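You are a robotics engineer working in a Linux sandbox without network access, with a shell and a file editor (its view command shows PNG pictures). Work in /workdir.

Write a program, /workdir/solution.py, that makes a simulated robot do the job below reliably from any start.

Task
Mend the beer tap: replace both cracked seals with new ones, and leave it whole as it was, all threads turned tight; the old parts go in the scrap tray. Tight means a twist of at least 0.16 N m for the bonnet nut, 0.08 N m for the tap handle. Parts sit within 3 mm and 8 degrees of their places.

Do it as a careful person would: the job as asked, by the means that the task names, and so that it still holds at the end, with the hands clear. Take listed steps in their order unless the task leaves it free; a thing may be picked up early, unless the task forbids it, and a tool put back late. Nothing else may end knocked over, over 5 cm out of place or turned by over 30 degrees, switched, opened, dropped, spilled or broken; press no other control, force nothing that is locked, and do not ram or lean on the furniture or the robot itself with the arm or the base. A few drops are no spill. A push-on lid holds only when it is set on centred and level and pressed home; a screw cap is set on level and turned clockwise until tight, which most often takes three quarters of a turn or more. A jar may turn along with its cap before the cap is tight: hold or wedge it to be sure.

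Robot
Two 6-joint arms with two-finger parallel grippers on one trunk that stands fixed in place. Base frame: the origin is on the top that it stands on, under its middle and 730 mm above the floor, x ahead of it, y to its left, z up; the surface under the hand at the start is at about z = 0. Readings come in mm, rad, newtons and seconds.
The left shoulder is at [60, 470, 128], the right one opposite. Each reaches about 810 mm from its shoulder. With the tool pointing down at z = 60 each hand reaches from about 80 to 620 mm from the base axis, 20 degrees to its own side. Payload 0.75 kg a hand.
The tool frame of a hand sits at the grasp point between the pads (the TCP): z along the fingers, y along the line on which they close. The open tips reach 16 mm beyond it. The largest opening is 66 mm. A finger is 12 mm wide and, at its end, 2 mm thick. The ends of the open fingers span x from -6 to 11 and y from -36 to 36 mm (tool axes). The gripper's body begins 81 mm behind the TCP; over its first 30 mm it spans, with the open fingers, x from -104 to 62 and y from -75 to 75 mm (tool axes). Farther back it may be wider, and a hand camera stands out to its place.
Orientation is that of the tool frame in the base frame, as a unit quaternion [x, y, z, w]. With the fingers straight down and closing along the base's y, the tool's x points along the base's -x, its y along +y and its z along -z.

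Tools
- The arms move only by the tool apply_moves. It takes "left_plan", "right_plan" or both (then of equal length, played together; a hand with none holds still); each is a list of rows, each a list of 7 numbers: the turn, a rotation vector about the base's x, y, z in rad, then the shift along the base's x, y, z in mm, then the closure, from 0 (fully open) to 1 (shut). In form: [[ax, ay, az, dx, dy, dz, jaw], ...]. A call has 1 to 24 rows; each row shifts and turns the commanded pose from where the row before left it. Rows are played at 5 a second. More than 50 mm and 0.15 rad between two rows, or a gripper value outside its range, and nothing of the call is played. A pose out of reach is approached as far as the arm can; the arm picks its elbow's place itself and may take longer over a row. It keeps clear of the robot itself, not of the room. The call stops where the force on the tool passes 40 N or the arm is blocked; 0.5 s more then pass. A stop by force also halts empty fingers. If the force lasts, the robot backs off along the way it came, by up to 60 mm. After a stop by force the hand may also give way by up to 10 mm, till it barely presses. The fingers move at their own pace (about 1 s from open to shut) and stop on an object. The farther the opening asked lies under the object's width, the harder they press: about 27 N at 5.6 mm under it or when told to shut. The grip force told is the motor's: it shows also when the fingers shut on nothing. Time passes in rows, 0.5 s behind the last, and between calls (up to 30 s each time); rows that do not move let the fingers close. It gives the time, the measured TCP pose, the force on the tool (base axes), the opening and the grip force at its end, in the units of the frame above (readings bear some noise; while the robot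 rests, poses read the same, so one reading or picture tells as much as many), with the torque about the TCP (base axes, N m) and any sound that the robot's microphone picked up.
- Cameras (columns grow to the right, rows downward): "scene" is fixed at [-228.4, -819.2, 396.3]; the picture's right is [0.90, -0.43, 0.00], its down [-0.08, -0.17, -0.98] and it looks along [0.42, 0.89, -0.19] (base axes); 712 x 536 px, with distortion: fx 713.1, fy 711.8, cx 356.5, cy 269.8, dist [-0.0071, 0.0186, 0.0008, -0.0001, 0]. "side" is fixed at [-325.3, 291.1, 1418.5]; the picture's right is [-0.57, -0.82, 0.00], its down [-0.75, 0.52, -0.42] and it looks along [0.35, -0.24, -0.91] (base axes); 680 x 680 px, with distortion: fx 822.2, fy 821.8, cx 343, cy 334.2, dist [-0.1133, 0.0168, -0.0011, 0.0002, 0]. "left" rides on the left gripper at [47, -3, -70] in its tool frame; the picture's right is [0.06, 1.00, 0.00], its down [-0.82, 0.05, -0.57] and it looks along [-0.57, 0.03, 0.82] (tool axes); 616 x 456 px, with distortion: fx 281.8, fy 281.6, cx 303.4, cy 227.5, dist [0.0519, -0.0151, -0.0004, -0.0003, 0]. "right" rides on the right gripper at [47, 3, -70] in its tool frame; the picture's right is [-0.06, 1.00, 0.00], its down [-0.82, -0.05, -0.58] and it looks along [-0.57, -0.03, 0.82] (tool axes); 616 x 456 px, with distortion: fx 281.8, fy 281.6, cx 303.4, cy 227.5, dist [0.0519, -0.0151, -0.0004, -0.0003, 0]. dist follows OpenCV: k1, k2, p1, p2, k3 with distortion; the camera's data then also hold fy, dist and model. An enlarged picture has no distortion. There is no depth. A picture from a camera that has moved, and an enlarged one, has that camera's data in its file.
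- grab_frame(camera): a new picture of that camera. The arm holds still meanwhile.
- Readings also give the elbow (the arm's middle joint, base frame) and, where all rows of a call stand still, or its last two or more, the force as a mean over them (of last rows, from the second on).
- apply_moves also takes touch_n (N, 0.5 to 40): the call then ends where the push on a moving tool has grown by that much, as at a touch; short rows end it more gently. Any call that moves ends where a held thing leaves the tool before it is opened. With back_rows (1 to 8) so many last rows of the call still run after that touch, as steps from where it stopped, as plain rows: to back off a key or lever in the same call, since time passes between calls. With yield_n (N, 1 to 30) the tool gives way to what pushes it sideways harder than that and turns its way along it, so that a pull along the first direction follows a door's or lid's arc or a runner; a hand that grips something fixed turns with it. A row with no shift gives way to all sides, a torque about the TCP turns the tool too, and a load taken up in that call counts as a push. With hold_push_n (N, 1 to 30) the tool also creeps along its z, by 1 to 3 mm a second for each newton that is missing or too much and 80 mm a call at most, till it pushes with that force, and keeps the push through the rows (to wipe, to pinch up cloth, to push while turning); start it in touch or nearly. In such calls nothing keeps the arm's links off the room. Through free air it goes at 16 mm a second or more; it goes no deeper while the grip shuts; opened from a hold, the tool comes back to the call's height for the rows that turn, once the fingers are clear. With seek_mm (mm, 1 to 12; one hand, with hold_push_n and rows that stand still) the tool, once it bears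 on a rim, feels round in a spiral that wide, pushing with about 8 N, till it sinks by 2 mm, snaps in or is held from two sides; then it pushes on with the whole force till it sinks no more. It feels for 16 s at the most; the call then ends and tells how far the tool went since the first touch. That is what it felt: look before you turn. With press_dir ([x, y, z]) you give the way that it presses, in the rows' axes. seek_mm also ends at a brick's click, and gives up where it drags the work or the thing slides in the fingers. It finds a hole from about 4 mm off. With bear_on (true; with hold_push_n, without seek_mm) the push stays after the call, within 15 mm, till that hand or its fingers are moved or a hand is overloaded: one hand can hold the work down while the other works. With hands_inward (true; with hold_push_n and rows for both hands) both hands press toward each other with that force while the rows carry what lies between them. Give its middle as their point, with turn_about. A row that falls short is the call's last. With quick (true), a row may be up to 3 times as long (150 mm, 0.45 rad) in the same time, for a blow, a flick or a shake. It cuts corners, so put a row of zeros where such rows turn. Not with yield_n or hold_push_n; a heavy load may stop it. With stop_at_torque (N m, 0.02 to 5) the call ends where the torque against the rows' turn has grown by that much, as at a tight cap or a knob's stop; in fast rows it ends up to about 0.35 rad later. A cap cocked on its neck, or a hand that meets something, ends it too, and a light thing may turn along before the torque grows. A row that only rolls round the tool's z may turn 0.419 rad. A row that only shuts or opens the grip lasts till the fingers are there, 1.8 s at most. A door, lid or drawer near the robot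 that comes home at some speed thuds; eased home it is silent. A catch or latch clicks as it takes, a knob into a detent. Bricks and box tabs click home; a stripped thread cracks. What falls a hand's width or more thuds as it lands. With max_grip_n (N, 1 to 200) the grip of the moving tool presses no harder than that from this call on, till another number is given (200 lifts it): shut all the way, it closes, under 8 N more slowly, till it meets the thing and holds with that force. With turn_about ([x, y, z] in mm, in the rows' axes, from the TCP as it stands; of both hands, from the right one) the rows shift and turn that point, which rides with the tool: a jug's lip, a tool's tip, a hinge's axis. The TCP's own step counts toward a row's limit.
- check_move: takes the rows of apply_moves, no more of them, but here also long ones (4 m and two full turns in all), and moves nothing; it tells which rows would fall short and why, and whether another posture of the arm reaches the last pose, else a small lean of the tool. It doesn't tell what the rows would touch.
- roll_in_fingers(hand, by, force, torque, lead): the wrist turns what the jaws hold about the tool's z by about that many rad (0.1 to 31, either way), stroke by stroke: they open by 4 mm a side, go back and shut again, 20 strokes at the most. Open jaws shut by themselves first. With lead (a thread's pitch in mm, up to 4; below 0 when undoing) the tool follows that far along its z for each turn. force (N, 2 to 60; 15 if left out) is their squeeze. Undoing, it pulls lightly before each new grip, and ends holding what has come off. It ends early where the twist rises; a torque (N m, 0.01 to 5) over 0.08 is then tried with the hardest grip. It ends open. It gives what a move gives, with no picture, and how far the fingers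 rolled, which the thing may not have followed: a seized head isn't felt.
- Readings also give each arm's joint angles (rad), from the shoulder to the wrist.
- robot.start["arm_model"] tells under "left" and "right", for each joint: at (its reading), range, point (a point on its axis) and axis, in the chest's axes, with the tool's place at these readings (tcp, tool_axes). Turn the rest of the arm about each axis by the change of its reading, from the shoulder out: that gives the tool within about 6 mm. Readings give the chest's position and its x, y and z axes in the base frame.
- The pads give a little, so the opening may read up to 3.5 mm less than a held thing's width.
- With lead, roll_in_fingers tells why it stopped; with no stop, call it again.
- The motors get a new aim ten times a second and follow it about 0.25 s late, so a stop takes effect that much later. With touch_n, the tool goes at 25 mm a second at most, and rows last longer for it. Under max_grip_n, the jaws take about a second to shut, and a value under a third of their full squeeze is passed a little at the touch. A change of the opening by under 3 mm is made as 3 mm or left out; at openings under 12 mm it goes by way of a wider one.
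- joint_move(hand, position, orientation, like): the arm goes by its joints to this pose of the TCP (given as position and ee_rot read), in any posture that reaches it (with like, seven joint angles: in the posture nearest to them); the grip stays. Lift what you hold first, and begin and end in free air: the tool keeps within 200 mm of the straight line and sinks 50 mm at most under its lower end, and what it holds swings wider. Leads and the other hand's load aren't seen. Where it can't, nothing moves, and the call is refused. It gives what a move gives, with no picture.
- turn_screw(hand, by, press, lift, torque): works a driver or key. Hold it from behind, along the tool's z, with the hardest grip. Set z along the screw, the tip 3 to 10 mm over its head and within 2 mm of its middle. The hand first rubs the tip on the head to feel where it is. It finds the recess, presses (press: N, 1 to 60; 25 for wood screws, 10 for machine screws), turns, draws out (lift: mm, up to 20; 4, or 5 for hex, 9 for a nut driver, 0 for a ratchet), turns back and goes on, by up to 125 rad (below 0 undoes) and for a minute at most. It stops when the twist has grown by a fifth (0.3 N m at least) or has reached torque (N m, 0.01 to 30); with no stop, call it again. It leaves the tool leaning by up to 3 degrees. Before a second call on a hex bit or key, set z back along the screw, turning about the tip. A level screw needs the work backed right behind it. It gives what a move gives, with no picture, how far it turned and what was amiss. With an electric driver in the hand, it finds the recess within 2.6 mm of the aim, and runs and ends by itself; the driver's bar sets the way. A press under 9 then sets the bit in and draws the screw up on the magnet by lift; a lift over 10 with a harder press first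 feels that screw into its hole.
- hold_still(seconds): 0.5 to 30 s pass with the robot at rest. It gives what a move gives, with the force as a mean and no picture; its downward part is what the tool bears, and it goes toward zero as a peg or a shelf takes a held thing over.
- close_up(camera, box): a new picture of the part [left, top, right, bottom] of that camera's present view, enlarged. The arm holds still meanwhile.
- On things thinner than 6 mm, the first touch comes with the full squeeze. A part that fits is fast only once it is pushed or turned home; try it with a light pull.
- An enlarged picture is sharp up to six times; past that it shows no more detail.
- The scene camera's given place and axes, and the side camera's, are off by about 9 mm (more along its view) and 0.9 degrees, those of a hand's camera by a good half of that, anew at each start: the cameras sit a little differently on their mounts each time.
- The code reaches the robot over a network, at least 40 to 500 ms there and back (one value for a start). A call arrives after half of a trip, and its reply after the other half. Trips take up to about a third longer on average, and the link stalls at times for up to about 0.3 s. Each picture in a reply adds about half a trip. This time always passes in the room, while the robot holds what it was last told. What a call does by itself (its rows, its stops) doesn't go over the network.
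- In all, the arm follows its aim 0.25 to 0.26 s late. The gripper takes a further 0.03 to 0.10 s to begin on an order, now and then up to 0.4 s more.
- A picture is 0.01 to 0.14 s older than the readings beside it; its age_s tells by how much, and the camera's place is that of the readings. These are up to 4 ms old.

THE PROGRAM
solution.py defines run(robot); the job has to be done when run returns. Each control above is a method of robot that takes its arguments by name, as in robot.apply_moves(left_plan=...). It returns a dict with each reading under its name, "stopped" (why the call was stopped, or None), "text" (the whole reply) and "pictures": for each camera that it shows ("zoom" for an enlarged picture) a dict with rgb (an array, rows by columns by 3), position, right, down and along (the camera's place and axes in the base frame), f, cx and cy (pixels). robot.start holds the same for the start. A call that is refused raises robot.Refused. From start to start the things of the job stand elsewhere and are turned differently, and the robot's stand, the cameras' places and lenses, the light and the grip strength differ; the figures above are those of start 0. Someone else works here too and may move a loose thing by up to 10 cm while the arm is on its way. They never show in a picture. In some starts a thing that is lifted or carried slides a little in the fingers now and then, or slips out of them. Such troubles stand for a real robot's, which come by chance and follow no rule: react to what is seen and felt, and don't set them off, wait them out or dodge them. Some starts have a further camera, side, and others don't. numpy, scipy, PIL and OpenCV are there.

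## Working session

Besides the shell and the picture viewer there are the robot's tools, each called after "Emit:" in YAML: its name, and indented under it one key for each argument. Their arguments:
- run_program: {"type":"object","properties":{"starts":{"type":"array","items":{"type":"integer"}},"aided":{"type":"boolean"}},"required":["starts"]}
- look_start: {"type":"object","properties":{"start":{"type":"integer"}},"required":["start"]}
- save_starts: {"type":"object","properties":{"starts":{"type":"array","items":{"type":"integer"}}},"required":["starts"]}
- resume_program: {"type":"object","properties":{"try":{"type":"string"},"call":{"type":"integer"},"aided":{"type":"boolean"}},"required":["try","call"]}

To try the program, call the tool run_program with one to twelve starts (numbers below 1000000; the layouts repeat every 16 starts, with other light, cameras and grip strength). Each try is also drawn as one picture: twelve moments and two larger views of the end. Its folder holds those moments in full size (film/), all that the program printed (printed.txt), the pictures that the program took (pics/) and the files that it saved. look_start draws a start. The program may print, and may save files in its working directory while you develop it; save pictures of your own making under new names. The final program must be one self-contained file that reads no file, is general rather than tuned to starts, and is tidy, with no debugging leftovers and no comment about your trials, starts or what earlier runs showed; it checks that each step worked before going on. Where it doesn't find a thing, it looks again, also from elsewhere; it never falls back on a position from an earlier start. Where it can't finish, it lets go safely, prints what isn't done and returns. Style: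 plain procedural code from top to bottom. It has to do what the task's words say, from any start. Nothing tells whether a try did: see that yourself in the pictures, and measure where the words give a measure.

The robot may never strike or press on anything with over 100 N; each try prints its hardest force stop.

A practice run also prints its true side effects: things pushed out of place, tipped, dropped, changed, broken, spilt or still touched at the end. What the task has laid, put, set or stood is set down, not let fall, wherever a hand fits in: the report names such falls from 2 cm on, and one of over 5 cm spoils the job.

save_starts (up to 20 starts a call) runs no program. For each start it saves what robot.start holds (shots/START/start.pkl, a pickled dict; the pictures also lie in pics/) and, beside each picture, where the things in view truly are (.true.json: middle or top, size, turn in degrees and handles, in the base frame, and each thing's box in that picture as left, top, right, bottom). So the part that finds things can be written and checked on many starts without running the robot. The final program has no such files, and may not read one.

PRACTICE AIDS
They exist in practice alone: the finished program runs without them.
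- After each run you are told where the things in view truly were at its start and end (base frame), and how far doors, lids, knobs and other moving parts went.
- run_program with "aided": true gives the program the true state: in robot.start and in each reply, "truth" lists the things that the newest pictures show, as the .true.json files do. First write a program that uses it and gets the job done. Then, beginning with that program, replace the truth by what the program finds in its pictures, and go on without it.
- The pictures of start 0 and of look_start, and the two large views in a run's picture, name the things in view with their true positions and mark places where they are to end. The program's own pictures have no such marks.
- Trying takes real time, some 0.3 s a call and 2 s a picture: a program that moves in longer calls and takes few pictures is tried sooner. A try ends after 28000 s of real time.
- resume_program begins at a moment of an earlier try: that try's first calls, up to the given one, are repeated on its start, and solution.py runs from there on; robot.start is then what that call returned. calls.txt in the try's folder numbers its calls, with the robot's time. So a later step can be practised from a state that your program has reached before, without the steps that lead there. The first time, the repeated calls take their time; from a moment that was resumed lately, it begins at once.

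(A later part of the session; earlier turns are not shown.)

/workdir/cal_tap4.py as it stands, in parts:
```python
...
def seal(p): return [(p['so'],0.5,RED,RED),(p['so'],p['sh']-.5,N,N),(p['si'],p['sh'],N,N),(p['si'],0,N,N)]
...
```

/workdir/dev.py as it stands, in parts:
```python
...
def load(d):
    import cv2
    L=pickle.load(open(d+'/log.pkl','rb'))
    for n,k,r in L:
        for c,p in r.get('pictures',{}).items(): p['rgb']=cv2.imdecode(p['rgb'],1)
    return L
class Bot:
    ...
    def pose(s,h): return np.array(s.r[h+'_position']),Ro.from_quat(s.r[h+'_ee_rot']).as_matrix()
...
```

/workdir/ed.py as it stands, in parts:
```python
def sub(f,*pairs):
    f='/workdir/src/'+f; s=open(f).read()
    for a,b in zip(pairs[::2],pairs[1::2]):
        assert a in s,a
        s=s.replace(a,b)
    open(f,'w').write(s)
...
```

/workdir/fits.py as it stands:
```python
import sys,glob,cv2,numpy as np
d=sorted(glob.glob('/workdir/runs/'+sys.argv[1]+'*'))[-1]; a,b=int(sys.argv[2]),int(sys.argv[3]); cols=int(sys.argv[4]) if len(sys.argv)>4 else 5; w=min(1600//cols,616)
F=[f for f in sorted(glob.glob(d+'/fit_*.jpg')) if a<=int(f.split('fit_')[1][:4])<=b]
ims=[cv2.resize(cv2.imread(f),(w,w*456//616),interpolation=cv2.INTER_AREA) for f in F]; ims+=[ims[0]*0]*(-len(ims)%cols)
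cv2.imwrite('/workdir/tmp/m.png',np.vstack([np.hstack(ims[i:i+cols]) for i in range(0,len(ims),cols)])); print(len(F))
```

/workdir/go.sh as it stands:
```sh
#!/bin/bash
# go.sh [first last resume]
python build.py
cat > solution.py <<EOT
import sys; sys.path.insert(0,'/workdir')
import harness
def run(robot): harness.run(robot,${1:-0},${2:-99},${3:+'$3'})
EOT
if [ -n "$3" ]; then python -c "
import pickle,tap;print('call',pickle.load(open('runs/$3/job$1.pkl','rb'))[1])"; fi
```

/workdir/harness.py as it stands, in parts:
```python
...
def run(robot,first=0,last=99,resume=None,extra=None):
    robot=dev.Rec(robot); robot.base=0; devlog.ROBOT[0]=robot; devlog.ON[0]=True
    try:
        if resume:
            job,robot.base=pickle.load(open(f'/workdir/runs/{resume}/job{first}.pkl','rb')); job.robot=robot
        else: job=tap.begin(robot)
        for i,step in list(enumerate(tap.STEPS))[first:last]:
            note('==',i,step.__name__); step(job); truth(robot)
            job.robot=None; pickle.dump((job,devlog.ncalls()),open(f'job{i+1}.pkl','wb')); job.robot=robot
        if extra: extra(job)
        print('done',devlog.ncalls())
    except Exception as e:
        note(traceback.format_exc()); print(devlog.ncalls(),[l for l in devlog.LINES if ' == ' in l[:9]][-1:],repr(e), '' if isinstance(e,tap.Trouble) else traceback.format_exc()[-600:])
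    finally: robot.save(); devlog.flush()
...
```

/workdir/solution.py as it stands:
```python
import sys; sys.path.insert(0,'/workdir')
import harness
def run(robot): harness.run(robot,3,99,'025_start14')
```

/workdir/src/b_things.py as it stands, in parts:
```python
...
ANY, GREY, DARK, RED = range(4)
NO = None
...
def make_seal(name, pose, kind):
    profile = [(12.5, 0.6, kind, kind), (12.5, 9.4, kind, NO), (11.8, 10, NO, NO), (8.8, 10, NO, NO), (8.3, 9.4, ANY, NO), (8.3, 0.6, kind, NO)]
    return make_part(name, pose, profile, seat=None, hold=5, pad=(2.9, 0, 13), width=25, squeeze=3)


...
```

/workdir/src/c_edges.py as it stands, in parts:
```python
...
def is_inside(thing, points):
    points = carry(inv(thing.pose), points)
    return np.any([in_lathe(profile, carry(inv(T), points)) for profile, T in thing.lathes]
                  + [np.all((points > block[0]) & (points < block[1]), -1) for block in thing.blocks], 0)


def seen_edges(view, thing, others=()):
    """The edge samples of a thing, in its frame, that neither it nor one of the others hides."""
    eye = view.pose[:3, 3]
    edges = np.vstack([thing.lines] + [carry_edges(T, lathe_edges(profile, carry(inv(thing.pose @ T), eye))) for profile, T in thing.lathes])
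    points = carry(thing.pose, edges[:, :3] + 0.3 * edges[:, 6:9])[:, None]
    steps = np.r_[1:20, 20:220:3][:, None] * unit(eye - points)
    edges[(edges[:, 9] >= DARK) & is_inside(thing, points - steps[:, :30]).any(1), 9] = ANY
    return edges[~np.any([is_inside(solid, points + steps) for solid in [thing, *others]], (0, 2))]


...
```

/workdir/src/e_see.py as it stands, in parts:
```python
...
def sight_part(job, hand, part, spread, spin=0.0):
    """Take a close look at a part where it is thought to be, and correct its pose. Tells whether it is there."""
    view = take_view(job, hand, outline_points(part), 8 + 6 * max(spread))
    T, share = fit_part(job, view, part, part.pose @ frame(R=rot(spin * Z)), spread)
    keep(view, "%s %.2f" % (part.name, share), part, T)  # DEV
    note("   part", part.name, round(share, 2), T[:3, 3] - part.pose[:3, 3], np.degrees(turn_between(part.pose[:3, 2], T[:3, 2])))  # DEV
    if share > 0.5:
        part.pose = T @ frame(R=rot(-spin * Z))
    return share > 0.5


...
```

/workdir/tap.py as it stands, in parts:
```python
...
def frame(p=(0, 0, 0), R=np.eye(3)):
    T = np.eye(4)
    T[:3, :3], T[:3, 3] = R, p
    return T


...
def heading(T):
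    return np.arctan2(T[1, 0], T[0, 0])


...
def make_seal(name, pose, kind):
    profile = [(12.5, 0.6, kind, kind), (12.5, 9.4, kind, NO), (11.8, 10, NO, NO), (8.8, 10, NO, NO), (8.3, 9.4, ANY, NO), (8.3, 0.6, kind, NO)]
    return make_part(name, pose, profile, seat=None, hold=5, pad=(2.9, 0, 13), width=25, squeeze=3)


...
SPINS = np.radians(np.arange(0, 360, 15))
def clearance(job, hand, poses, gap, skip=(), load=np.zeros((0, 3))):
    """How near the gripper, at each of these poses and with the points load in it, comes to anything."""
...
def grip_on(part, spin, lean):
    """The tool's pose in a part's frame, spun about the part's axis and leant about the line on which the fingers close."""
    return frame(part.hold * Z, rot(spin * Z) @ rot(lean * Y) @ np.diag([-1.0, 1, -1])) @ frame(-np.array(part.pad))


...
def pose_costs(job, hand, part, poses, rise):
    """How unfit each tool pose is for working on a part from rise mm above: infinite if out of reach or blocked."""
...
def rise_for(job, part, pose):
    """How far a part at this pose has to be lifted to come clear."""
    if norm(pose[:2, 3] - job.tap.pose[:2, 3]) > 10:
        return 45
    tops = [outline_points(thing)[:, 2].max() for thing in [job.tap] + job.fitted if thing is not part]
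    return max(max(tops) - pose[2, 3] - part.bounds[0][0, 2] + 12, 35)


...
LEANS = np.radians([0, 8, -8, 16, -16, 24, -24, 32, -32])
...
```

```bash
cd /workdir; cat src/f_plan.py src/g_job.py
```

```text
# ---------------------------------------------------------------- planning
SPINS = np.radians(np.arange(0, 360, 15))


def clearance(job, hand, poses, gap, skip=(), load=np.zeros((0, 3))):
    """How near the gripper, at each of these poses and with the points load in it, comes to anything."""
    body = np.vstack([gripper_points(gap), load])
    points = np.array([carry(T, body) for T in poses])
    nearest = 5 * points[..., 2].min(1)
    others = [make_gripper(true_pose(other)) for other in job.hands if other is not hand and not other.parked]
    for thing in [job.tap, job.leaflet, job.tray, job.block, job.robot_body] + job.parts + others:
        if thing not in skip:
            local = carry(inv(thing.pose), points)
            nearest = np.min([nearest] + [box_distance(box, local).min(1) for box in thing.bounds], 0)
    return nearest


def grip_on(part, spin, lean):
    """The tool's pose in a part's frame, spun about the part's axis and leant about the line on which the fingers close."""
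    return frame(part.hold * Z, rot(spin * Z) @ rot(lean * Y) @ np.diag([-1.0, 1, -1])) @ frame(-np.array(part.pad))


def opening_for(part):
    return part.width + 16


def pose_costs(job, hand, part, poses, rise):
    """How unfit each tool pose is for working on a part from rise mm above: infinite if out of reach or blocked."""
    costs = np.full(len(poses), np.inf)
    fit = [i for i, T in enumerate(poses) if in_reach(hand, T) and in_reach(hand, raised(T, rise))]
    if fit:
        room = np.min([clearance(job, hand, [raised(poses[i], h) for i in fit], opening_for(part), [part]) for h in (0, 15, rise)], 0)
        for i, free in zip(fit, room):
            elbow = joints_for(hand, as_read(hand, raised(poses[i], rise)))[2]
            lean, yaw = lean_and_yaw(hand, poses[i])
            if free > 2.5:
                costs[i] = 30 / min(free, 15) + 8 * max(0.7 - elbow, 0) + 4 * norm(lean) + 0.3 * abs(wrap(yaw))
    return costs


def rise_for(job, part, pose):
    """How far a part at this pose has to be lifted to come clear."""
    if norm(pose[:2, 3] - job.tap.pose[:2, 3]) > 10:
        return 45
    tops = [outline_points(thing)[:, 2].max() for thing in [job.tap] + job.fitted if thing is not part]
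    return max(max(tops) - pose[2, 3] - part.bounds[0][0, 2] + 12, 35)


def best_grip(job, hand, part, goal, leans):
    """The grip that suits both where a part lies and, spun as need be, its goal. Returns it with its cost."""
    best = None, np.inf
    for lean in leans:
        grips = [grip_on(part, spin, lean) for spin in SPINS]
        costs = pose_costs(job, hand, part, [part.pose @ grip for grip in grips], rise_for(job, part, part.pose))
        if goal is not None and costs.min() < best[1]:
            costs += pose_costs(job, hand, part, [goal @ grip for grip in grips], rise_for(job, part, goal)).min()
        if costs.min() < best[1]:
            best = grips[costs.argmin()], costs.min()
    return best


def best_spin(job, hand, goal):
    """The goal of the held part, spun about its axis to suit the hand."""
    goals = [goal @ frame(R=rot(spin * Z)) for spin in SPINS]
    costs = pose_costs(job, hand, hand.held, [T @ hand.grip for T in goals], rise_for(job, hand.held, goal))
    if np.isinf(costs.min()):
        raise Trouble(f"there is no way to bring the {hand.held.name} to its place")
    return goals[costs.argmin()]


def free_spots(job, part, near):
    """Poses on bare table with room for a part and the gripper, the nearest to a point first."""
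    cells, bare = TABLE[::4, ::4].reshape(-1, 3), job.bare[::4, ::4].ravel()
    room = np.minimum(bare + 20, norm(cells - job.tap.pose[:3, 3]) - 50)
    for thing in [job.tap, job.leaflet, job.tray, job.block] + [other for other in job.parts if other is not part]:
        distance = np.min([box_distance(box, carry(inv(thing.pose), cells + 10 * Z)) for box in thing.bounds], 0)
        room = np.minimum(room, distance - 12 * (thing in job.parts or thing is job.leaflet))
    order = np.argsort(norm(cells[:, :2] - near[:2]) - 4 * np.minimum(room, 60))
    return [frame(cell) for cell in cells[order[room[order] > 42]]]


def free_spot(job, part, hands, near, grip):
    """The first free spot at which each of these hands can work on a part with this grip."""
    for spot in free_spots(job, part, near):
        poses = [spot @ frame(R=rot(spin * Z)) @ grip for spin in SPINS[::2]]
        if all(pose_costs(job, hand, part, poses, 45).min() < 7 for hand in hands):
            return spot
    raise Trouble(f"there is no room on the table for the {part.name}")


def travel(job, hand, target):
    """Go up, across and down to a pose, no higher than it takes to stay clear. The other hand makes way first."""
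    for other in job.hands:
        if other is not hand and not other.parked and not other.held:
            park(job, other)
    here, best = true_pose(hand), None
    load = carry(inv(here), outline_points(hand.held)) if hand.held else np.zeros((0, 3))
    low = max(here[2, 3], target[2, 3])
    for height in np.arange(low, max(low + 1, 370), 15):
        a, b = raised(here, height - here[2, 3]), raised(target, height - target[2, 3])
        poses = poses_between(hand, a, b, 15)
        room = clearance(job, hand, [a] + poses, hand.gap, [hand.held], load)
        enough = np.minimum(20, 5 + 0.3 * np.minimum(*(np.array([norm(T[:2, 3] - end[:2, 3]) for T in [a] + poses]) for end in (a, b))))
        merit = min((room - enough).min(), 0) - 10 * np.mean([not in_reach(hand, T, 0.15) for T in poses])
        if best is None or merit > best[0]:
            best = merit, a, b
        if merit == 0:
            break
    note("   travel", hand.name, target[:3, 3], "at", best[1][2, 3], "merit", best[0])  # DEV
    hand.parked = False
    stopped = steer(job, hand, [best[1], best[1], best[2], best[2], target])
    if stopped:
        raise Trouble(f"the {hand.name} arm was stopped on its way: {stopped}")


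def park(job, hand):
    travel(job, hand, tool_pose([200, hand.side * 380, 320], 0))
    hand.parked = True


# ---------------------------------------------------------------- taking and placing
UPRIGHT = (0,)
STROKE = 5.6
LEANS = np.radians([0, 8, -8, 16, -16, 24, -24, 32, -32])


def seat_of(job, part):
    return raised(job.tap.pose, part.seat)


def look_at(job, hand, part):
    """Correct the hand's pose by the tap, then the part's. Tells whether the part is where it is thought to be."""
    sight_tap(job, hand)
    if part in job.new and part not in job.fitted:
        return sight_loose_seal(job, hand, part)
    return sight_part(job, hand, part, play_of(0.02, 2 if part in job.fitted else 4))


def take(job, hand, part, goal, leans):
    """Grip a part so that it can be brought to goal."""
    note("TAKE", hand.name, part.name)  # DEV
    open_jaws(job, hand, max(opening_for(part), 50))
    for _ in range(4):
        grip, cost = best_grip(job, hand, part, goal, leans)
        if grip is None:
            raise Trouble(f"the {hand.name} hand can't get at the {part.name}")
        hover = raised(part.pose @ grip, max(outline_points(part)[:, 2].max() + 26 - (part.pose @ grip)[2, 3], 35))
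        note("   grip", cost, np.degrees(np.r_[lean_and_yaw(hand, hover)]))  # DEV
        travel(job, hand, hover)
        before = part.pose
        if not look_at(job, hand, part):
            raise Trouble(f"the {part.name} isn't where it was")
        if norm(part.pose[:3, 3] - before[:3, 3]) < 6 and norm(part.pose[:3, 2] - before[:3, 2]) < 0.12:
            part.pose = frame(part.pose[:3, 3], rot(turn_between(before[:3, 2], part.pose[:3, 2])) @ before[:3, :3])
            break
    open_jaws(job, hand, opening_for(part))
    steer(job, hand, [raised(part.pose @ grip, hover[2, 3] - (before @ grip)[2, 3]), raised(part.pose @ grip, 8)], 15)
    if part in job.fitted:
        sight_tap(job, hand)
    sight_part(job, hand, part, play_of(0.02, 1.5))
    settle(job, hand, part.pose @ grip, part.pad[2])
    shut_jaws(job, hand, part.squeeze)
    note("   gap", hand.gap)  # DEV
    if not part.width - 5 < hand.gap < part.width + 2:
        raise Trouble(f"the fingers missed the {part.name}")
    clasp(hand, part)


def lift(job, hand):
    """Lift the held part clear of where it sat."""
    part = hand.held
    steer(job, hand, [raised(true_pose(hand), rise_for(job, part, part.pose) + 5)], 10)
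    if part in job.fitted:
        job.fitted.remove(part)
    if not sight_held(job, hand):
        raise Trouble(f"the {part.name} isn't in the fingers")


def let_go(job, hand):
    part = hand.held
    open_jaws(job, hand, part.width + 12)
    here = true_pose(hand)
    steer(job, hand, [raised(here, max(outline_points(part)[:, 2].max() + 32 - here[2, 3], 30))], 15)


def set_down(job, hand, goal):
    """Stand the held part on the table or in the tray."""
    note("SET DOWN", hand.name, hand.held.name, goal[:3, 3])  # DEV
    part, goal = hand.held, best_spin(job, hand, goal)
    travel(job, hand, raised(goal, 35) @ hand.grip)
    sight_tap(job, hand)
    sight_held(job, hand)
    settle(job, hand, raised(goal, 8) @ hand.grip, within=1.5)
    for depth in range(1, 14, 2):
        steer(job, hand, [raised(goal, -depth) @ hand.grip], 3)
        note("   down", depth, part.pose[2, 3] - goal[2, 3])  # DEV
        if part.pose[2, 3] - goal[2, 3] > 2.2 - depth:
            break
    part.pose = frame([*part.pose[:2, 3], goal[2, 3]], goal[:3, :3])
    let_go(job, hand)


def bring_over_tap(job, hand, goal):
    """Carry the held part over the tap and look at both."""
    travel(job, hand, raised(goal, rise_for(job, hand.held, goal)) @ hand.grip)
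    if not sight_held(job, hand) or not sight_tap(job, hand):
        raise Trouble(f"the {hand.held.name} and the tap can't both be seen")


def lower(job, hand, goal, stages, press):
    """Lower the held part onto the tap, lining it up anew at each of the heights stages. Returns how far above goal it stays."""
    part = hand.held
    tip = carry(inv(hand.grip), part.bounds[0][0, 2] * Z)[2]
    for height in stages:
        settle(job, hand, raised(goal, height) @ hand.grip, tip, 0.5)
    steer(job, hand, [raised(goal, -press) @ hand.grip], 4)
    note("   lowered", part.name, part.pose[:3, 3] - goal[:3, 3], np.degrees(tilt_of(part.pose)))  # DEV
    return part.pose[2, 3] - goal[2, 3]


# ---------------------------------------------------------------- threads
def roll(job, hand, angle, step=0.4, **options):
    """Turn the tool about its own axis, clockwise from above if angle is positive."""
    n = int(abs(angle) / step) + 1
    return play(job, hand, [hand.aim @ frame(R=rot(angle * (i + 1) / n * Z)) for i in range(n)], **options)


def roll_to(job, hand, wrist, **options):
    return roll(job, hand, wrist - joints_for(hand, hand.aim)[5], **options)


def comes_off(job, hand):
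    """Pull at the held part. If its thread holds, the hand goes back."""
    aim, height = hand.aim, hand.read[2, 3]
    play(job, hand, [raised(aim, h) for h in (5, 10, 15, 15)])
    note("   pull", hand.read[2, 3] - height, hand.gap)  # DEV
    if hand.read[2, 3] - height > 5:
        return True
    play(job, hand, [aim])
    return False


def unscrew(job, hand, part):
    take(job, hand, part, None, UPRIGHT)
    for stroke in range(12):
        open_jaws(job, hand, part.width + 10)
        roll_to(job, hand, STROKE / 2)
        shut_jaws(job, hand, part.squeeze)
        part.pose = raised(seat_of(job, part), min(stroke * STROKE / (2 * np.pi) * part.pitch, part.thread))
        clasp(hand, part)
        roll_to(job, hand, -STROKE / 2)
        if comes_off(job, hand):
            break
    else:
        raise Trouble(f"the {part.name} doesn't come off")
    roll_to(job, hand, joints_for(hand, hand.aim)[0])
    lift(job, hand)
    set_down(job, hand, free_spot(job, part, [hand], job.tap.pose[:3, 3] + hand.side * 60 * Y, grip_on(part, 0, 0)))
    look_at(job, hand, part)


# ---------------------------------------------------------------- the job
def survey(job):
    views = []
    for hand in job.hands:
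        for x in (50, 140, 230, 320):
            steer(job, hand, [tool_pose([x, hand.side * 170, 335], 0)])
            if hand.mount is None:
                calibrate_camera(job, hand)
            views.append(take_view(job, hand))
        steer(job, hand, [tool_pose([200, hand.side * 380, 320], 0)])
    if not find_tap(job, views):
        raise Trouble("the tap can't be found")
    for part in job.fitted:
        part.pose = seat_of(job, part)
    job.parts = job.fitted[:]
    for view in views:
        view.pose = frame(view.read[:3, 3] + view.hand.shift, view.hand.twist @ view.read[:3, :3]) @ view.hand.mount
        correct_by_tap(job, view, 1.5) or correct_by_tap(job, view, 4)
    job.new = [make_seal("new seal", frame(spot * [1, 1, 0]), RED) for spot in map_table(job, views)[:2]]
    job.parts += job.new
    note("SURVEY", job.tap.pose[:3, 3], np.degrees(heading(job.tap.pose)), [s.pose[:2, 3].round() for s in job.new])  # DEV


def begin(robot):
    nowhere = frame(-2000 * Z)
    job = SimpleNamespace(robot=robot, hands=[make_hand(robot, "left", 1), make_hand(robot, "right", -1)], handle=make_handle(nowhere),
                          nut=make_nut(nowhere), lever=make_lever(nowhere), leaflet=make_leaflet(nowhere), tray=make_tray(nowhere),
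                          block=make_block(nowhere), robot_body=make_robot())
    job.fitted = [job.nut, job.handle]
    take_readings(job, robot.start)
    for hand in job.hands:
        swing_to(job, hand, tool_pose([200, hand.side * 380, 340], 0))
        hand.parked = True
    return job


def nearer_hand(job, point):
    return min(job.hands, key=lambda hand: norm(hand.shoulder[:2] - point[:2]) + hand.side * 15)


def uncover(job, part, seat):
    part.seat = seat
    part.pose = seat_of(job, part)
    job.fitted.append(part)
    job.parts.append(part)
    return part


def scrap(job, seal, side):
    hand = job.hands[1]
    goal = job.tray.pose @ frame([side * 24, 0, 4])
    take(job, hand, seal, goal, LEANS)
    lift(job, hand)
    set_down(job, hand, goal)
    look_at(job, hand, seal)


def step_survey(job):
    survey(job)


def step_handle(job):
    unscrew(job, nearer_hand(job, job.tap.pose[:3, 3]), job.handle)
    uncover(job, job.lever, job.lever.seat)


def step_nut(job):
    unscrew(job, nearer_hand(job, job.tap.pose[:3, 3]), job.nut)
    job.old = [uncover(job, make_seal("cracked seal", frame(), DARK), NECK_TOP + h) for h in (0, 20)]


def step_upper(job):
    scrap(job, job.old[1], 1)


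def step_stage(job):
    right = job.hands[1]
    for seal, h in zip(job.new, (0, 20)):
        seal.seat = NECK_TOP + h
        if best_grip(job, right, seal, None, UPRIGHT)[1] > 7:
            hand = nearer_hand(job, seal.pose[:3, 3])
            spot = free_spot(job, seal, job.hands, (job.tap.pose[:3, 3] + seal.pose[:3, 3]) / 2, grip_on(seal, 0, 0))
            take(job, hand, seal, spot, LEANS)
            lift(job, hand)
            set_down(job, hand, spot)
            look_at(job, hand, seal)


def step_lever(job):
    left = job.hands[0]
    take(job, left, job.lever, None, LEANS)
    lift(job, left)
    park(job, left)


def step_lower(job):
    scrap(job, job.old[0], -1)


def fit_seal(job, seal, stages):
    hand = job.hands[1]
    take(job, hand, seal, seat_of(job, seal), LEANS)
    lift(job, hand)
    goal = best_spin(job, hand, seat_of(job, seal))
    bring_over_tap(job, hand, goal)
    lower(job, hand, goal, stages, 1)
    seal.pose = goal
    job.fitted.append(seal)
    let_go(job, hand)
    look_at(job, hand, seal)


def step_new_lower(job):
    fit_seal(job, job.new[0], [7])


def step_lever_in(job):
    hand, goal = job.hands[0], seat_of(job, job.lever)
    bring_over_tap(job, hand, goal)
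    lower(job, hand, goal, [31], 2)
    job.lever.pose = goal
    job.fitted.append(job.lever)
    let_go(job, hand)
    look_at(job, hand, job.lever)


def step_new_upper(job):
    fit_seal(job, job.new[1], [44, 13])


STEPS = [step_survey, step_handle, step_nut, step_upper, step_stage, step_lever, step_lower, step_new_lower, step_lever_in, step_new_upper]
```

Emit:
resume_program:
  try: "025_start14"
  call: 140
  aided: true

```text
start 14: the program ran to its end; ended at 244 s after 1 calls; force stops 0; side effects: none; picture: runs/026_start14/film.png
truly, at the start (base frame, mm): new seal middle [255.0, 259.0, 5.0], turned -88.0 degrees; tap lever middle [175.0, -50.0, 109.0], turned -90.0 degrees; new seal middle [227.0, 92.0, 5.0], turned -49.0 degrees; bonnet nut middle [175.0, -50.0, 103.0], turned -90.0 degrees; tap handle middle [175.0, -50.0, 175.0], turned -90.0 degrees; tap scrap top [193.0, -288.0, 4.0], turned -109.0 degrees; leaflet middle [399.0, -127.0, 133.0], turned -88.0 degrees; scrap tray middle [193.0, -288.0, 13.0], turned -109.0 degrees
truly, at the end (base frame, mm): new seal middle [255.0, 259.0, 5.0], turned -88.0 degrees; tap lever middle [174.0, -51.0, 109.0], turned -86.0 degrees; new seal middle [227.0, 92.0, 5.0], turned -49.0 degrees; bonnet nut middle [196.0, -159.0, 20.0], turned -110.0 degrees; tap handle middle [115.0, -168.0, 35.0], turned -163.0 degrees; cracked seal middle [175.0, -50.0, 93.0], turned -90.0 degrees; cracked seal middle [174.0, -51.0, 113.0], turned -86.0 degrees; tap scrap top [193.0, -288.0, 4.0], turned -109.0 degrees; scrap tray middle [193.0, -288.0, 13.0], turned -109.0 degrees; leaflet middle [399.0, -127.0, 133.0], turned -88.0 degrees; spares block middle [116.0, 138.0, 8.0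], turned -86.0 degrees
141 ['140 == 3 step_upper'] Trouble("the right hand can't get at the cracked seal")
```

```bash
cd /workdir; cat dev.py devlog.py ed.py build.py; cat > tmp/d1.py <<'E'
import sys; sys.path.insert(0,'/workdir')
import pickle,numpy as np
from tap import *
np.set_printoptions(precision=1,suppress=True,linewidth=200)
job,n=pickle.load(open('runs/025_start14/job3.pkl','rb'))
h=job.hands[1]; seal=job.old[1]
print(job.tray.pose[:3,3], np.degrees(heading(job.tray.pose)))
goal = job.tray.pose @ frame([24, 0, 4])
for lean in LEANS[:3]:
    grips=[grip_on(seal,s,lean) for s in SPINS]
    print(pose_costs(job,h,seal,[seal.pose@g for g in grips],rise_for(job,seal,seal.pose)))
    print(pose_costs(job,h,seal,[goal@g for g in grips],45))
    print(clearance(job,h,[seal.pose@g for g in grips],41,[seal]))
    print(clearance(job,h,[goal@g for g in grips],41,[seal]))
E
python tmp/d1.py
```

```text
"""Development helpers (not part of the final program)."""
import numpy as np, pickle, time
from scipy.spatial.transform import Rotation as Ro
np.set_printoptions(precision=2,suppress=True,linewidth=160)
def rot(v): return Ro.from_rotvec(v).as_matrix()
def vec(R): return Ro.from_matrix(R).as_rotvec()
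def down(yaw): return rot([0,0,yaw])@np.diag([-1.,1,-1])
class Rec:
    """wraps robot, logs all calls into log.pkl"""
    def __init__(s,robot):
        s.robot=robot; s.start=robot.start; s.Refused=robot.Refused; s.log=[('start',{},robot.start)]
    def __getattr__(s,name):
        f=getattr(s.robot,name)
        def g(**k):
            r=f(**k); s.log.append((name,k,r)); return r
        return g
    def save(s):
        import cv2
        out=[]
        for n,k,r in s.log:
            r=dict(r); r['pictures']={c:{**p,'rgb':cv2.imencode('.png',p['rgb'])[1]} for c,p in r.get('pictures',{}).items()}
            out.append((n,k,r))
        pickle.dump(out,open('log.pkl','wb'))
def load(d):
    import cv2
    L=pickle.load(open(d+'/log.pkl','rb'))
    for n,k,r in L:
        for c,p in r.get('pictures',{}).items(): p['rgb']=cv2.imdecode(p['rgb'],1)
    return L
class Bot:
    def __init__(s,robot):
        s.robot=robot; s.r=robot.start; s.jaw={'left':0.,'right':0.}; s.v=True
    def pose(s,h): return np.array(s.r[h+'_position']),Ro.from_quat(s.r[h+'_ee_rot']).as_matrix()
    def show(s,h,tag=''):
        r=s.r
        if s.v: print(tag,r['t'],r[h+'_position'],np.degrees(vec(s.pose(h)[1]@down(0).T)),'F',r[h+'_wrist_force'],r[h+'_moment'],'gap',r[h+'_finger_gap'],r[h+'_finger_force'],r['stopped'],r.get('sound',''))
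    def rows(s,h,rows,**k):
        s.r=s.robot.apply_moves(**{h+'_plan':[[float(x) for x in q] for q in rows]},**k); return s.r
    def step(s,h,dp,w=(0,0,0),jaw=None,speed=35,rest=0,**k):
        if jaw is not None: s.jaw[h]=jaw
        n=max(1,int(np.ceil(max(np.linalg.norm(dp)/speed,np.linalg.norm(w)/0.14))))
        rows=[[*(np.array(w)/n),*(np.array(dp)/n),s.jaw[h]]]*n+[[0]*6+[s.jaw[h]]]*rest
        for i in range(0,len(rows),24):
            r=s.rows(h,rows[i:i+24],**k)
            if r['stopped']: break
        s.show(h,'step'); return r
    def go(s,h,p,R,jaw=None,**k):
        q,Q=s.pose(h); return s.step(h,np.array(p)-q,vec(R@Q.T),jaw,**k)
    def zoom(s,cam,box): return s.robot.close_up(camera=cam,box=[int(round(b)) for b in box])['pictures']['zoom']
    def grab(s,cam): return s.robot.grab_frame(camera=cam)['pictures'][cam]
def proj(c,p):
    d=np.array(p,float)-c['position']; z=d@c['along']
    return np.stack([c['cx']+c['f']*(d@c['right'])/z, c['cy']+c['f']*(d@c['down'])/z],-1)
def truth(robot,names=('tap handle','tap lever','bonnet nut','cracked seal')):
    for n,k,r in robot.log[::-1]:
        if 'truth' in r:
            print('   ',[(t['name'],t['centre'],t['yaw'],t['tilt']) for t in r['truth'] if any(x in t['name'] for x in names) and 'centre' in t]); return
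def txt(r): print('   TXT',[l for l in r['text'].split('\n') if not l.startswith(('t:','left_','chest','right_','right joints','left joints'))])
# ---- kinematics (j: waist, shoulder, elbow, roll, pitch, roll) all with right-arm sign convention
L1=np.hypot(300,60); A1=np.arctan2(60,300); L2=300.; L3=199.7
def ik(h,p,R):
    w=np.array(p)-L3*R[:,2]-[60,470 if h=='left' else -470,128]
    q1=np.arctan2(w[1],w[0]); r=np.hypot(w[0],w[1]); d=np.hypot(r,w[2])
    e=np.arccos(np.clip((d*d-L1*L1-L2*L2)/(2*L1*L2),-1,1))
    q2=np.arctan2(r,w[2])-np.arctan2(L2*np.sin(e),L1+L2*np.cos(e))
    F=rot([0,0,q1])@rot([0,q2+e,0]); M=F.T@R
    q5=np.arccos(M[2,2]); q4=np.arctan2(M[1,2],M[0,2]); q6=np.arctan2(M[2,1],-M[2,0])
    return np.array([q1,q2,e,q4,q5,q6])
def fk(h,q):
    F=rot([0,0,q[0]])@rot([0,q[1],0]); G=F@rot([0,q[2],0]); R=G@rot([0,0,q[3]])@rot([0,q[4],0])@rot([0,0,q[5]])
    return np.array([60,470 if h=='left' else -470,128])+L1*F[:,2]+L2*G[:,2]+L3*R[:,2],R
class Bot2(Bot):
    """tracks the commanded pose"""
    def __init__(s,robot,cmd=None):
        super().__init__(robot); s.cmd={h:s.pose(h) for h in ('left','right')}
        if cmd: s.cmd.update(cmd)
    def rows(s,h,rows,**k):
        for i in range(0,len(rows),24):
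            r=super().rows(h,rows[i:i+24],**k); p,R=s.cmd[h]
            for q in rows[i:i+24]: p=p+q[3:6]; R=rot(q[:3])@R
            s.cmd[h]=s.pose(h) if r['stopped'] else (p,R)
            if r['stopped']: break
        return r
    def to(s,h,p,R,jaw=None,**k):
        q,Q=s.cmd[h]; return s.step(h,np.array(p)-q,vec(R@Q.T),jaw,**k)
    def roll(s,h,a,jaw,dz=0):
        ax=-s.cmd[h][1][:,2]; n=int(np.ceil(abs(a)/0.4))
        return [[*(ax*a/n),0,0,dz/n,jaw]]*n
    def dump(s): pickle.dump((s.cmd,s.jaw),open('cmd.pkl','wb'))
    def restore(s,d): s.cmd,s.jaw=pickle.load(open(f'/workdir/runs/{d}/cmd.pkl','rb'))
def stay(jaw,n=1): return [[0]*6+[jaw]]*n
def cmd_at(B,d,prev,ncalls):
    """commanded pose after the first ncalls of run d (resumed from run prev)"""
    B.restore(prev)
    for n,k,r in load('/workdir/runs/'+d)[1:1+ncalls]:
        if n!='apply_moves': continue
        for h in ('left','right'):
            if h+'_plan' in k:
                p,R=B.cmd[h]
                for q in k[h+'_plan']: p=p+q[3:6]; R=rot(q[:3])@R; B.jaw[h]=q[6]
                B.cmd[h]=(np.array(r[h+'_position']),Ro.from_quat(r[h+'_ee_rot']).as_matrix()) if r['stopped'] else (p,R)
import numpy as np, cv2, pickle
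LINES=[]; IMS=[]; ROBOT=[None]; ON=[False]
def fmt(x):
    if isinstance(x,np.ndarray): return '['+' '.join(('%.1f'%v) for v in x.ravel())+']'
    if isinstance(x,float): return '%.2f'%x
    return str(x)
def ncalls(): return ROBOT[0].base+len(ROBOT[0].log)-1 if ROBOT[0] else 0
def note(*a): LINES.append('%d '%ncalls()+' '.join(map(fmt,a)))
def keep(v,label,thing=None,T=None,extra=None):
    if not ON[0]: return
    pickle.dump(dict(rgb=cv2.imencode('.png',v.rgb)[1],hidden=cv2.imencode('.png',v.hidden)[1],f=v.f,centre=v.centre,pose=v.pose,label=label,name=thing.name,prior=thing.pose,T=T,extra=extra),open('view_%04d_%d.pkl'%(ncalls(),len(IMS)),'wb'))
    im=v.rgb.copy(); im[v.hidden>0]=im[v.hidden>0]//2+np.array([0,0,40],np.uint8)
    for uv,found in getattr(v,'debug',[])[-1:]:
        for p,f in zip(uv,found): cv2.circle(im,tuple((p*16).astype(int)),24,(0,255,0) if f else (255,0,255),-1,cv2.LINE_AA,4)
    cv2.putText(im,'%d %s'%(ncalls(),label),(5,445),0,.9,(255,255,0),2)
    cv2.imwrite('fit_%04d_%d.jpg'%(ncalls(),len(IMS)),im[...,::-1]); IMS.append(label)
def flush(): open('notes.txt','w').write('\n'.join(LINES)+'\n')
def sub(f,*pairs):
    f='/workdir/src/'+f; s=open(f).read()
    for a,b in zip(pairs[::2],pairs[1::2]):
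        assert a in s,a
        s=s.replace(a,b)
    open(f,'w').write(s)
def put(f,name,text):
    """replace the top-level function name by text"""
    import re
    f='/workdir/src/'+f; s=open(f).read(); i=s.index('def '+name+'('); m=re.search(r'\n\n\n(?=\S)|\n*\Z',s[i:])
    open(f,'w').write(s[:i]+text.strip('\n')+s[i+m.start():] if text else s[:i]+s[i+m.end():])
import glob,re,sys
s=''.join(open(f).read() for f in sorted(glob.glob('/workdir/src/*.py'))).rstrip()+'\n'
open('/workdir/tap.py','w').write(s)
open('/workdir/final.py','w').write(''.join(l for l in s.splitlines(True) if '# DEV' not in l))
[ 192.5 -285.     0. ] 70.0
[3.3 4.7 6.4 7.3 6.5 5.1 3.8 5.2 6.8 7.8 7.  5.5 4.3 5.5 7.  7.8 6.8 inf 3.8 5.1 6.5 7.3 6.4 4.7]
[inf inf inf inf inf inf inf inf inf inf inf inf inf inf inf inf inf inf inf inf inf inf inf inf]
[9.  6.4 4.8 4.2 4.8 6.4 9.  6.4 4.8 4.2 4.8 6.4 9.  6.4 4.8 4.2 4.8 6.4 9.  6.4 4.8 4.2 4.8 6.4]
[2.  2.  2.  2.  2.  2.  2.  2.  2.  2.  2.  0.8 1.4 2.  2.  2.  2.  2.  2.  2.  2.  2.  2.  2. ]
[3.9 5.3 7.  7.8 7.1 5.6 4.4 5.8 7.4 8.3 7.6 6.1 4.8 6.1 7.6 8.3 7.4 inf 4.4 5.6 7.1 7.8 7.  5.3]
[inf inf inf inf inf inf inf inf inf inf inf inf inf inf inf inf inf inf inf inf inf inf inf inf]
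[9.  6.4 4.8 4.3 4.8 6.4 9.  6.4 4.8 4.3 4.8 6.4 9.  6.4 4.8 4.3 4.8 6.4 9.  6.4 4.8 4.3 4.8 6.4]
[  1.3   1.3   1.3   1.3   1.3   1.3   1.3   1.3   1.3   1.3   1.3 -11.7  -7.3   1.3   1.3   1.3   1.3   1.3   1.3   1.3   1.3   1.3   1.3   1.3]
[3.9 5.3 7.  7.9 7.1 5.6 4.4 5.8 7.4 8.3 7.6 6.1 4.8 6.1 7.6 8.3 7.4 inf 4.4 5.6 7.1 7.9 7.  5.3]
[inf inf inf inf inf inf inf inf inf inf inf inf inf inf inf inf inf inf inf inf inf inf inf inf]
[9.  6.4 4.8 4.2 4.8 6.4 9.  6.4 4.8 4.2 4.8 6.4 9.  6.4 4.8 4.2 4.8 6.4 9.  6.4 4.8 4.2 4.8 6.4]
[1.3 1.3 1.3 1.3 1.3 1.3 1.3 1.3 1.3 1.3 1.3 1.3 1.3 1.3 1.3 1.3 1.3 1.3 1.3 1.3 1.3 1.3 1.3 1.3]
```

```bash
cd /workdir; python - <<'E'
s=open('harness.py').read()
s=s.replace("job.robot=robot\n        else","job.robot=robot; refresh(job)\n        else")
s+='''
def refresh(job):
    for thing,mk in [(job.tap,tap.make_tap),(job.tray,tap.make_tray),(job.block,tap.make_block),(job.leaflet,tap.make_leaflet),(job.handle,tap.make_handle),(job.nut,tap.make_nut),(job.lever,tap.make_lever)]:
        vars(thing).update(vars(mk(thing.pose)))
    for k,kind in (('new',tap.RED),('old',tap.DARK)):
        for s in getattr(job,k,[]): vars(s).update({**vars(tap.make_seal(s.name,s.pose,kind)),'seat':s.seat})
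'''
open('harness.py','w').write(s)
E
./go.sh 3 99 025_start14
```

```text
call 140
```

Emit:
resume_program:
  try: "025_start14"
  call: 140
  aided: true

```text
start 14: the program ran to its end; ended at 270 s after 18 calls; force stops 0; side effects: tap washer old is still touched; picture: runs/027_start14/film.png
truly, at the start (base frame, mm): new seal middle [255.0, 259.0, 5.0], turned -88.0 degrees; tap lever middle [175.0, -50.0, 109.0], turned -90.0 degrees; new seal middle [227.0, 92.0, 5.0], turned -49.0 degrees; bonnet nut middle [175.0, -50.0, 103.0], turned -90.0 degrees; tap handle middle [175.0, -50.0, 175.0], turned -90.0 degrees; tap scrap top [193.0, -288.0, 4.0], turned -109.0 degrees; leaflet middle [399.0, -127.0, 133.0], turned -88.0 degrees; scrap tray middle [193.0, -288.0, 13.0], turned -109.0 degrees
truly, at the end (base frame, mm): new seal middle [255.0, 259.0, 5.0], turned -88.0 degrees; tap lever middle [174.0, -51.0, 110.0], turned -87.0 degrees; new seal middle [227.0, 92.0, 5.0], turned -49.0 degrees; bonnet nut middle [196.0, -159.0, 20.0], turned -110.0 degrees; tap handle middle [115.0, -168.0, 35.0], turned -163.0 degrees; cracked seal middle [175.0, -50.0, 93.0], turned -90.0 degrees; cracked seal middle [174.0, -52.0, 161.0], turned -86.0 degrees; tap scrap top [193.0, -288.0, 4.0], turned -109.0 degrees; leaflet middle [399.0, -127.0, 133.0], turned -88.0 degrees; spares block middle [116.0, 138.0, 8.0], turned -86.0 degrees; scrap tray middle [193.0, -288.0, 13.0], turned -109.0 degrees
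158 ['140 == 3 step_upper'] Trouble("the cracked seal isn't in the fingers")
```

```bash
cd /workdir; cat runs/027_start14/notes.txt | cut -c1-220; python fits.py 027_start14 140 160 3
```

```text
140 == 3 step_upper
140 TAKE right cracked seal
141    grip 8.89 [0.0 -0.0 0.0 -0.4]
141    travel right [181.5 -49.3 161.5] at 191.50 merit 0.00
143    tap right 0.74 395 [2.1 0.2 -0.7] [-0.2 0.7 0.0]
144    part cracked seal 0.56 [0.3 -0.1 -1.8] [0.2 0.4 -0.0]
147    tap right 0.76 381 [-0.8 0.3 0.6] [-0.0 -0.1 -0.0]
148    part cracked seal 0.58 [-0.1 -0.1 0.5] [0.1 0.3 0.0]
154    settled 5 [0.1 -0.5 1.8] [0.2 -0.0 0.0]
156    gap 24.60
158    part cracked seal 0.47 [0.6 0.0 -0.5] [0.0 1.0 -0.0]
158    in hand [2.0 0.0 15.0] [-0.0 0.2 0.0]
158 Traceback (most recent call last):
  File "/workdir/harness.py", line 11, in run
    note('==',i,step.__name__); step(job); truth(robot)
                                ~~~~^^^^^
  File "/workdir/tap.py", line 1146, in step_upper
    scrap(job, job.old[1], 1)
    ~~~~~^^^^^^^^^^^^^^^^^^^^
  File "/workdir/tap.py", line 1126, in scrap
    lift(job, hand)
    ~~~~^^^^^^^^^^^
  File "/workdir/tap.py", line 988, in lift
    raise Trouble(f"the {part.name} isn't in the fingers")
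tap.Trouble: the cracked seal isn't in the fingers

5
```

View /workdir/tmp/m.png

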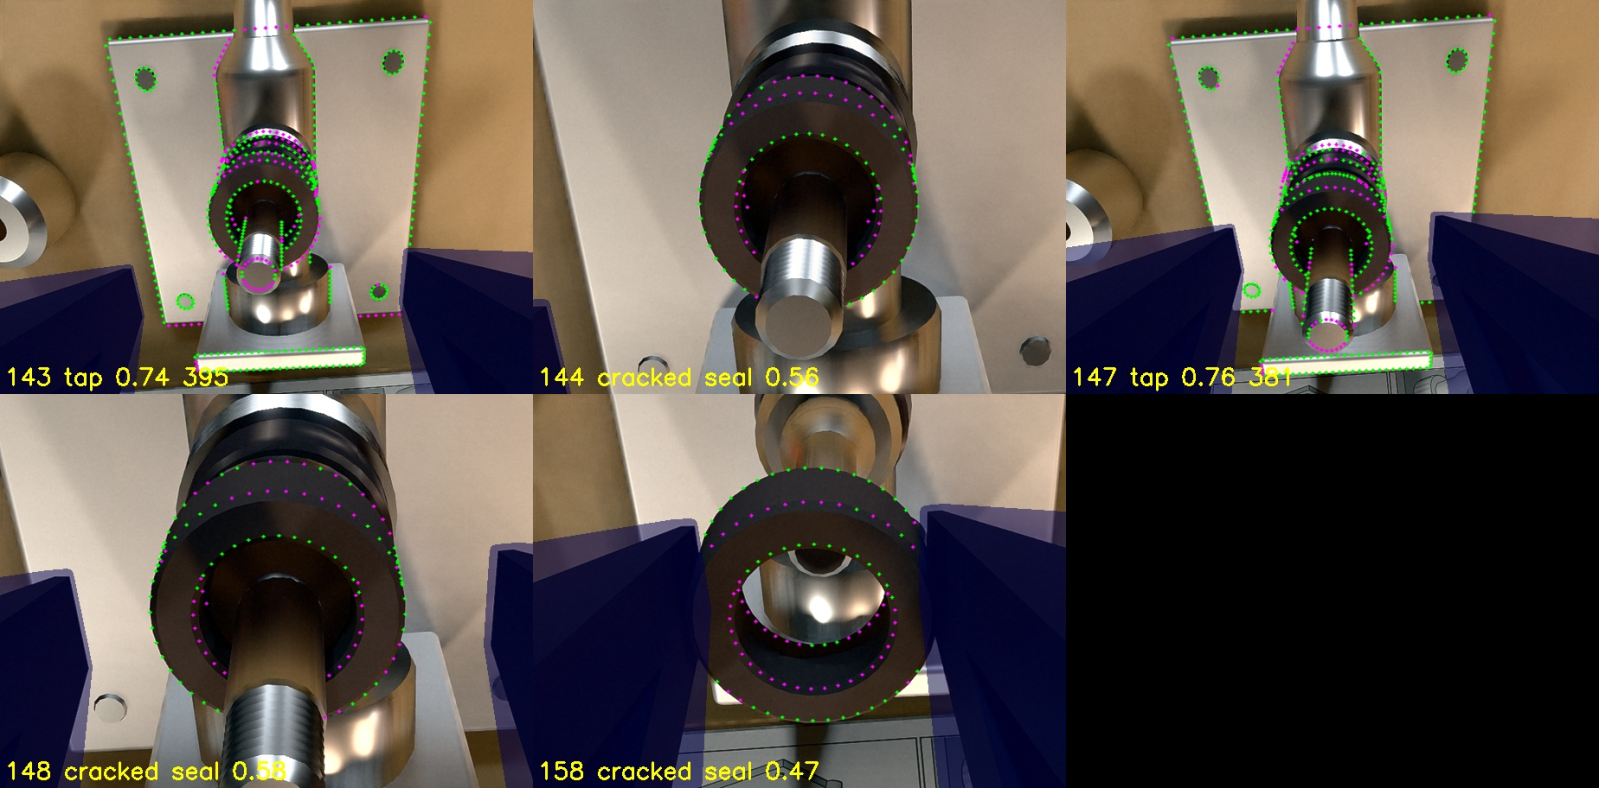

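```bash
cd /workdir; cat > raw.py <<'E'
import sys,glob,pickle,cv2,numpy as np
d=sys.argv[1]; ims=[]
for n in sys.argv[2:]:
    v=pickle.load(open(sorted(glob.glob(f'runs/{d}/view_{int(n):04d}_*.pkl'))[0],'rb'))
    im=cv2.imdecode(v['rgb'],1); im=(255*(im/255.)**0.6).astype(np.uint8)[...,::-1].copy()
    cv2.putText(im,n,(5,445),0,.9,(0,255,255),2); ims.append(im)
while len(ims)%2: ims.append(ims[0]*0)
cv2.imwrite('tmp/m.png',np.vstack([np.hstack(ims[i:i+2]) for i in range(0,len(ims),2)]))
E
python raw.py 027_start14 148 158
```

```text
(no output)
```

View /workdir/tmp/m.png

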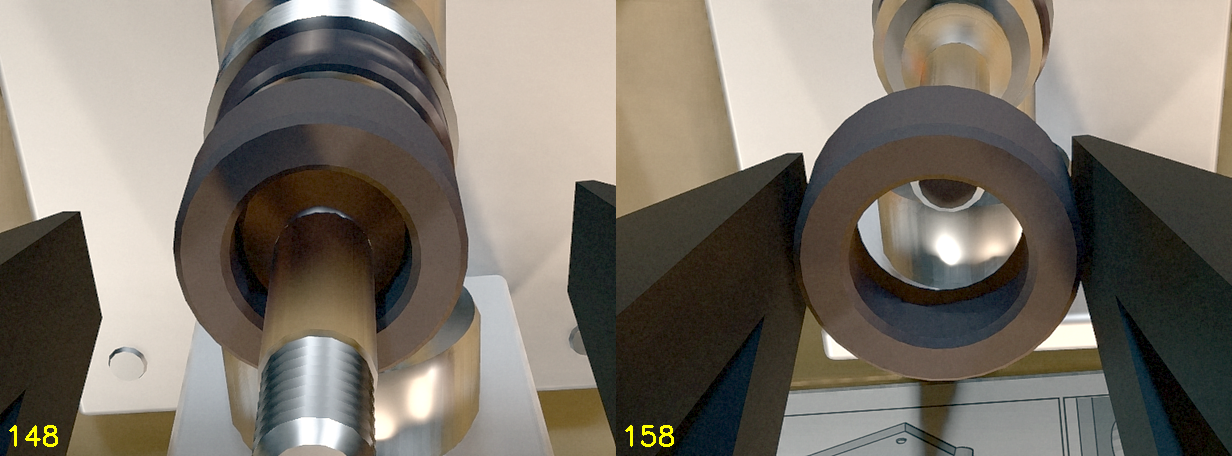

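```bash
cd /workdir; python - <<'E'
from ed import *
sub('c_edges.py','''    edges[(edges[:, 9] >= DARK) & is_inside(thing, points - steps[:, :30]).any(1), 9] = ANY
    return edges[~np.any([is_inside(solid, points + steps) for solid in [thing, *others]], (0, 2))]''',
'''    faint = (edges[:, 9] >= DARK) & is_inside(thing, points - steps[:, :30]).any(1)
    return edges[~faint & ~np.any([is_inside(solid, points + steps) for solid in [thing, *others]], (0, 2))]''',
'that neither it nor one of the others hides."""','that neither it nor one of the others hides. Dark and red things show only their outlines."""')
sub('b_things.py','(8.3, 9.4, ANY, NO), (8.3, 0.6, kind, NO)]','(8.0, 9.4, kind, NO), (8.0, 0.6, kind, NO)]')
sub('e_see.py','share > 0.5:','share > 0.35:','return share > 0.5','return share > 0.35')
E
./go.sh 3 99 025_start14
```

```text
call 140
```

Emit:
resume_program:
  try: "025_start14"
  call: 140
  aided: true

```text
start 14: the program ran to its end; ended at 314 s after 40 calls; force stops 0; side effects: tap seal is still touched; picture: runs/028_start14/film.png
truly, at the start (base frame, mm): new seal middle [255.0, 259.0, 5.0], turned -88.0 degrees; tap lever middle [175.0, -50.0, 109.0], turned -90.0 degrees; new seal middle [227.0, 92.0, 5.0], turned -49.0 degrees; bonnet nut middle [175.0, -50.0, 103.0], turned -90.0 degrees; tap handle middle [175.0, -50.0, 175.0], turned -90.0 degrees; tap scrap top [193.0, -288.0, 4.0], turned -109.0 degrees; leaflet middle [399.0, -127.0, 133.0], turned -88.0 degrees; scrap tray middle [193.0, -288.0, 13.0], turned -109.0 degrees
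truly, at the end (base frame, mm): new seal middle [249.0, 263.0, 47.0], turned -88.0 degrees; tap lever middle [175.0, -51.0, 110.0], turned -90.0 degrees; new seal middle [227.0, 92.0, 5.0], turned -49.0 degrees; bonnet nut middle [196.0, -159.0, 20.0], turned -110.0 degrees; tap handle middle [115.0, -168.0, 35.0], turned -163.0 degrees; cracked seal middle [175.0, -50.0, 93.0], turned -90.0 degrees; cracked seal middle [197.0, -267.0, 9.0], turned -91.0 degrees; tap scrap top [192.0, -294.0, 4.0], turned -109.0 degrees; spares block middle [116.0, 138.0, 8.0], turned -86.0 degrees; scrap tray middle [192.0, -294.0, 13.0], turned -109.0 degrees; leaflet middle [399.0, -127.0, 133.0], turned -88.0 degrees
180 ['165 == 4 step_stage'] Trouble("the new seal isn't in the fingers")
```

```bash
cd /workdir; grep -v '^ \|^$' runs/028_start14/notes.txt | cut -c1-220; python fits.py 028_start14 157 200 4
```

```text
140 == 3 step_upper
140 TAKE right cracked seal
141    grip 8.89 [0.0 -0.0 0.0 -0.4]
141    travel right [181.5 -49.3 161.5] at 191.50 merit 0.00
143    tap right 0.79 323 [1.0 -0.1 -0.2] [-0.2 0.3 0.2]
144    part cracked seal 0.53 [-0.5 -0.2 -1.3] [0.3 0.0 -0.0]
147    tap right 0.80 306 [-0.3 0.7 0.4] [-0.2 0.1 -0.2]
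148    part cracked seal 0.53 [0.3 0.2 0.1] [-0.1 0.1 0.0]
153    settled 4 [0.2 -0.2 1.8] [0.3 -0.1 -0.2]
155    gap 24.60
157    part cracked seal 0.80 [0.3 -0.0 -0.3] [0.0 0.6 -0.0]
157    in hand [2.5 -0.0 16.4] [-0.0 0.7 0.0]
157 SET DOWN right cracked seal [200.7 -262.4 4.0]
157    travel right [203.0 -262.6 55.4] at 186.95 merit 0.00
159    part cracked seal 0.82 [-0.1 0.0 0.4] [0.0 0.7 0.0]
159    in hand [2.6 0.0 16.0] [0.0 1.4 -0.0]
161    settled 1 [0.2 0.2 -3.9] [-0.4 0.2 0.2]
162    down 1 1.98
165    part cracked seal 0.00 [-3.5 -4.1 -0.4] [0.0 -0.1 0.0]
165    TRUTH [(w seal,255,259,5,-88,0),( lever,175,-51,110,-90,1),(w seal,227,92,5,-49,0),(et nut,196,-159,20,-110,0),(handle,115,-168,35,-163,0),(d seal,175,-50,93,-90,0),(d seal,197,-267,9,-91,0)]
165 == 4 step_stage
165 TAKE left new seal
166    grip 6.16 [0.0 -0.0 0.0 -0.0]
166    travel right [200.0 -380.0 320.0] at 320.00 merit 0.00
167    travel left [259.4 261.6 53.0] at 317.57 merit 0.00
169    loose 0.84 [259.3 257.2 -1.0] 3 [0.8 0.8 0.8 0.4 0.4 0.5 0.5 0.5 0.4 0.4 0.2 0.0 0.0 0.0 0.0 0.0]
172    part new seal 0.82 [-0.1 -0.3 -0.0] [-0.1 -0.4 0.0]
176    settled 3 [-0.0 0.1 -0.2] [-0.0 -0.0 0.0]
178    gap 20.60
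180    part new seal 0.00 [-0.6 -0.0 -0.5] [0.0 -0.1 -0.0]
180    in hand [2.3 -0.0 17.6] [0.0 -0.3 0.0]
180 Traceback (most recent call last):
tap.Trouble: the new seal isn't in the fingers
6
```

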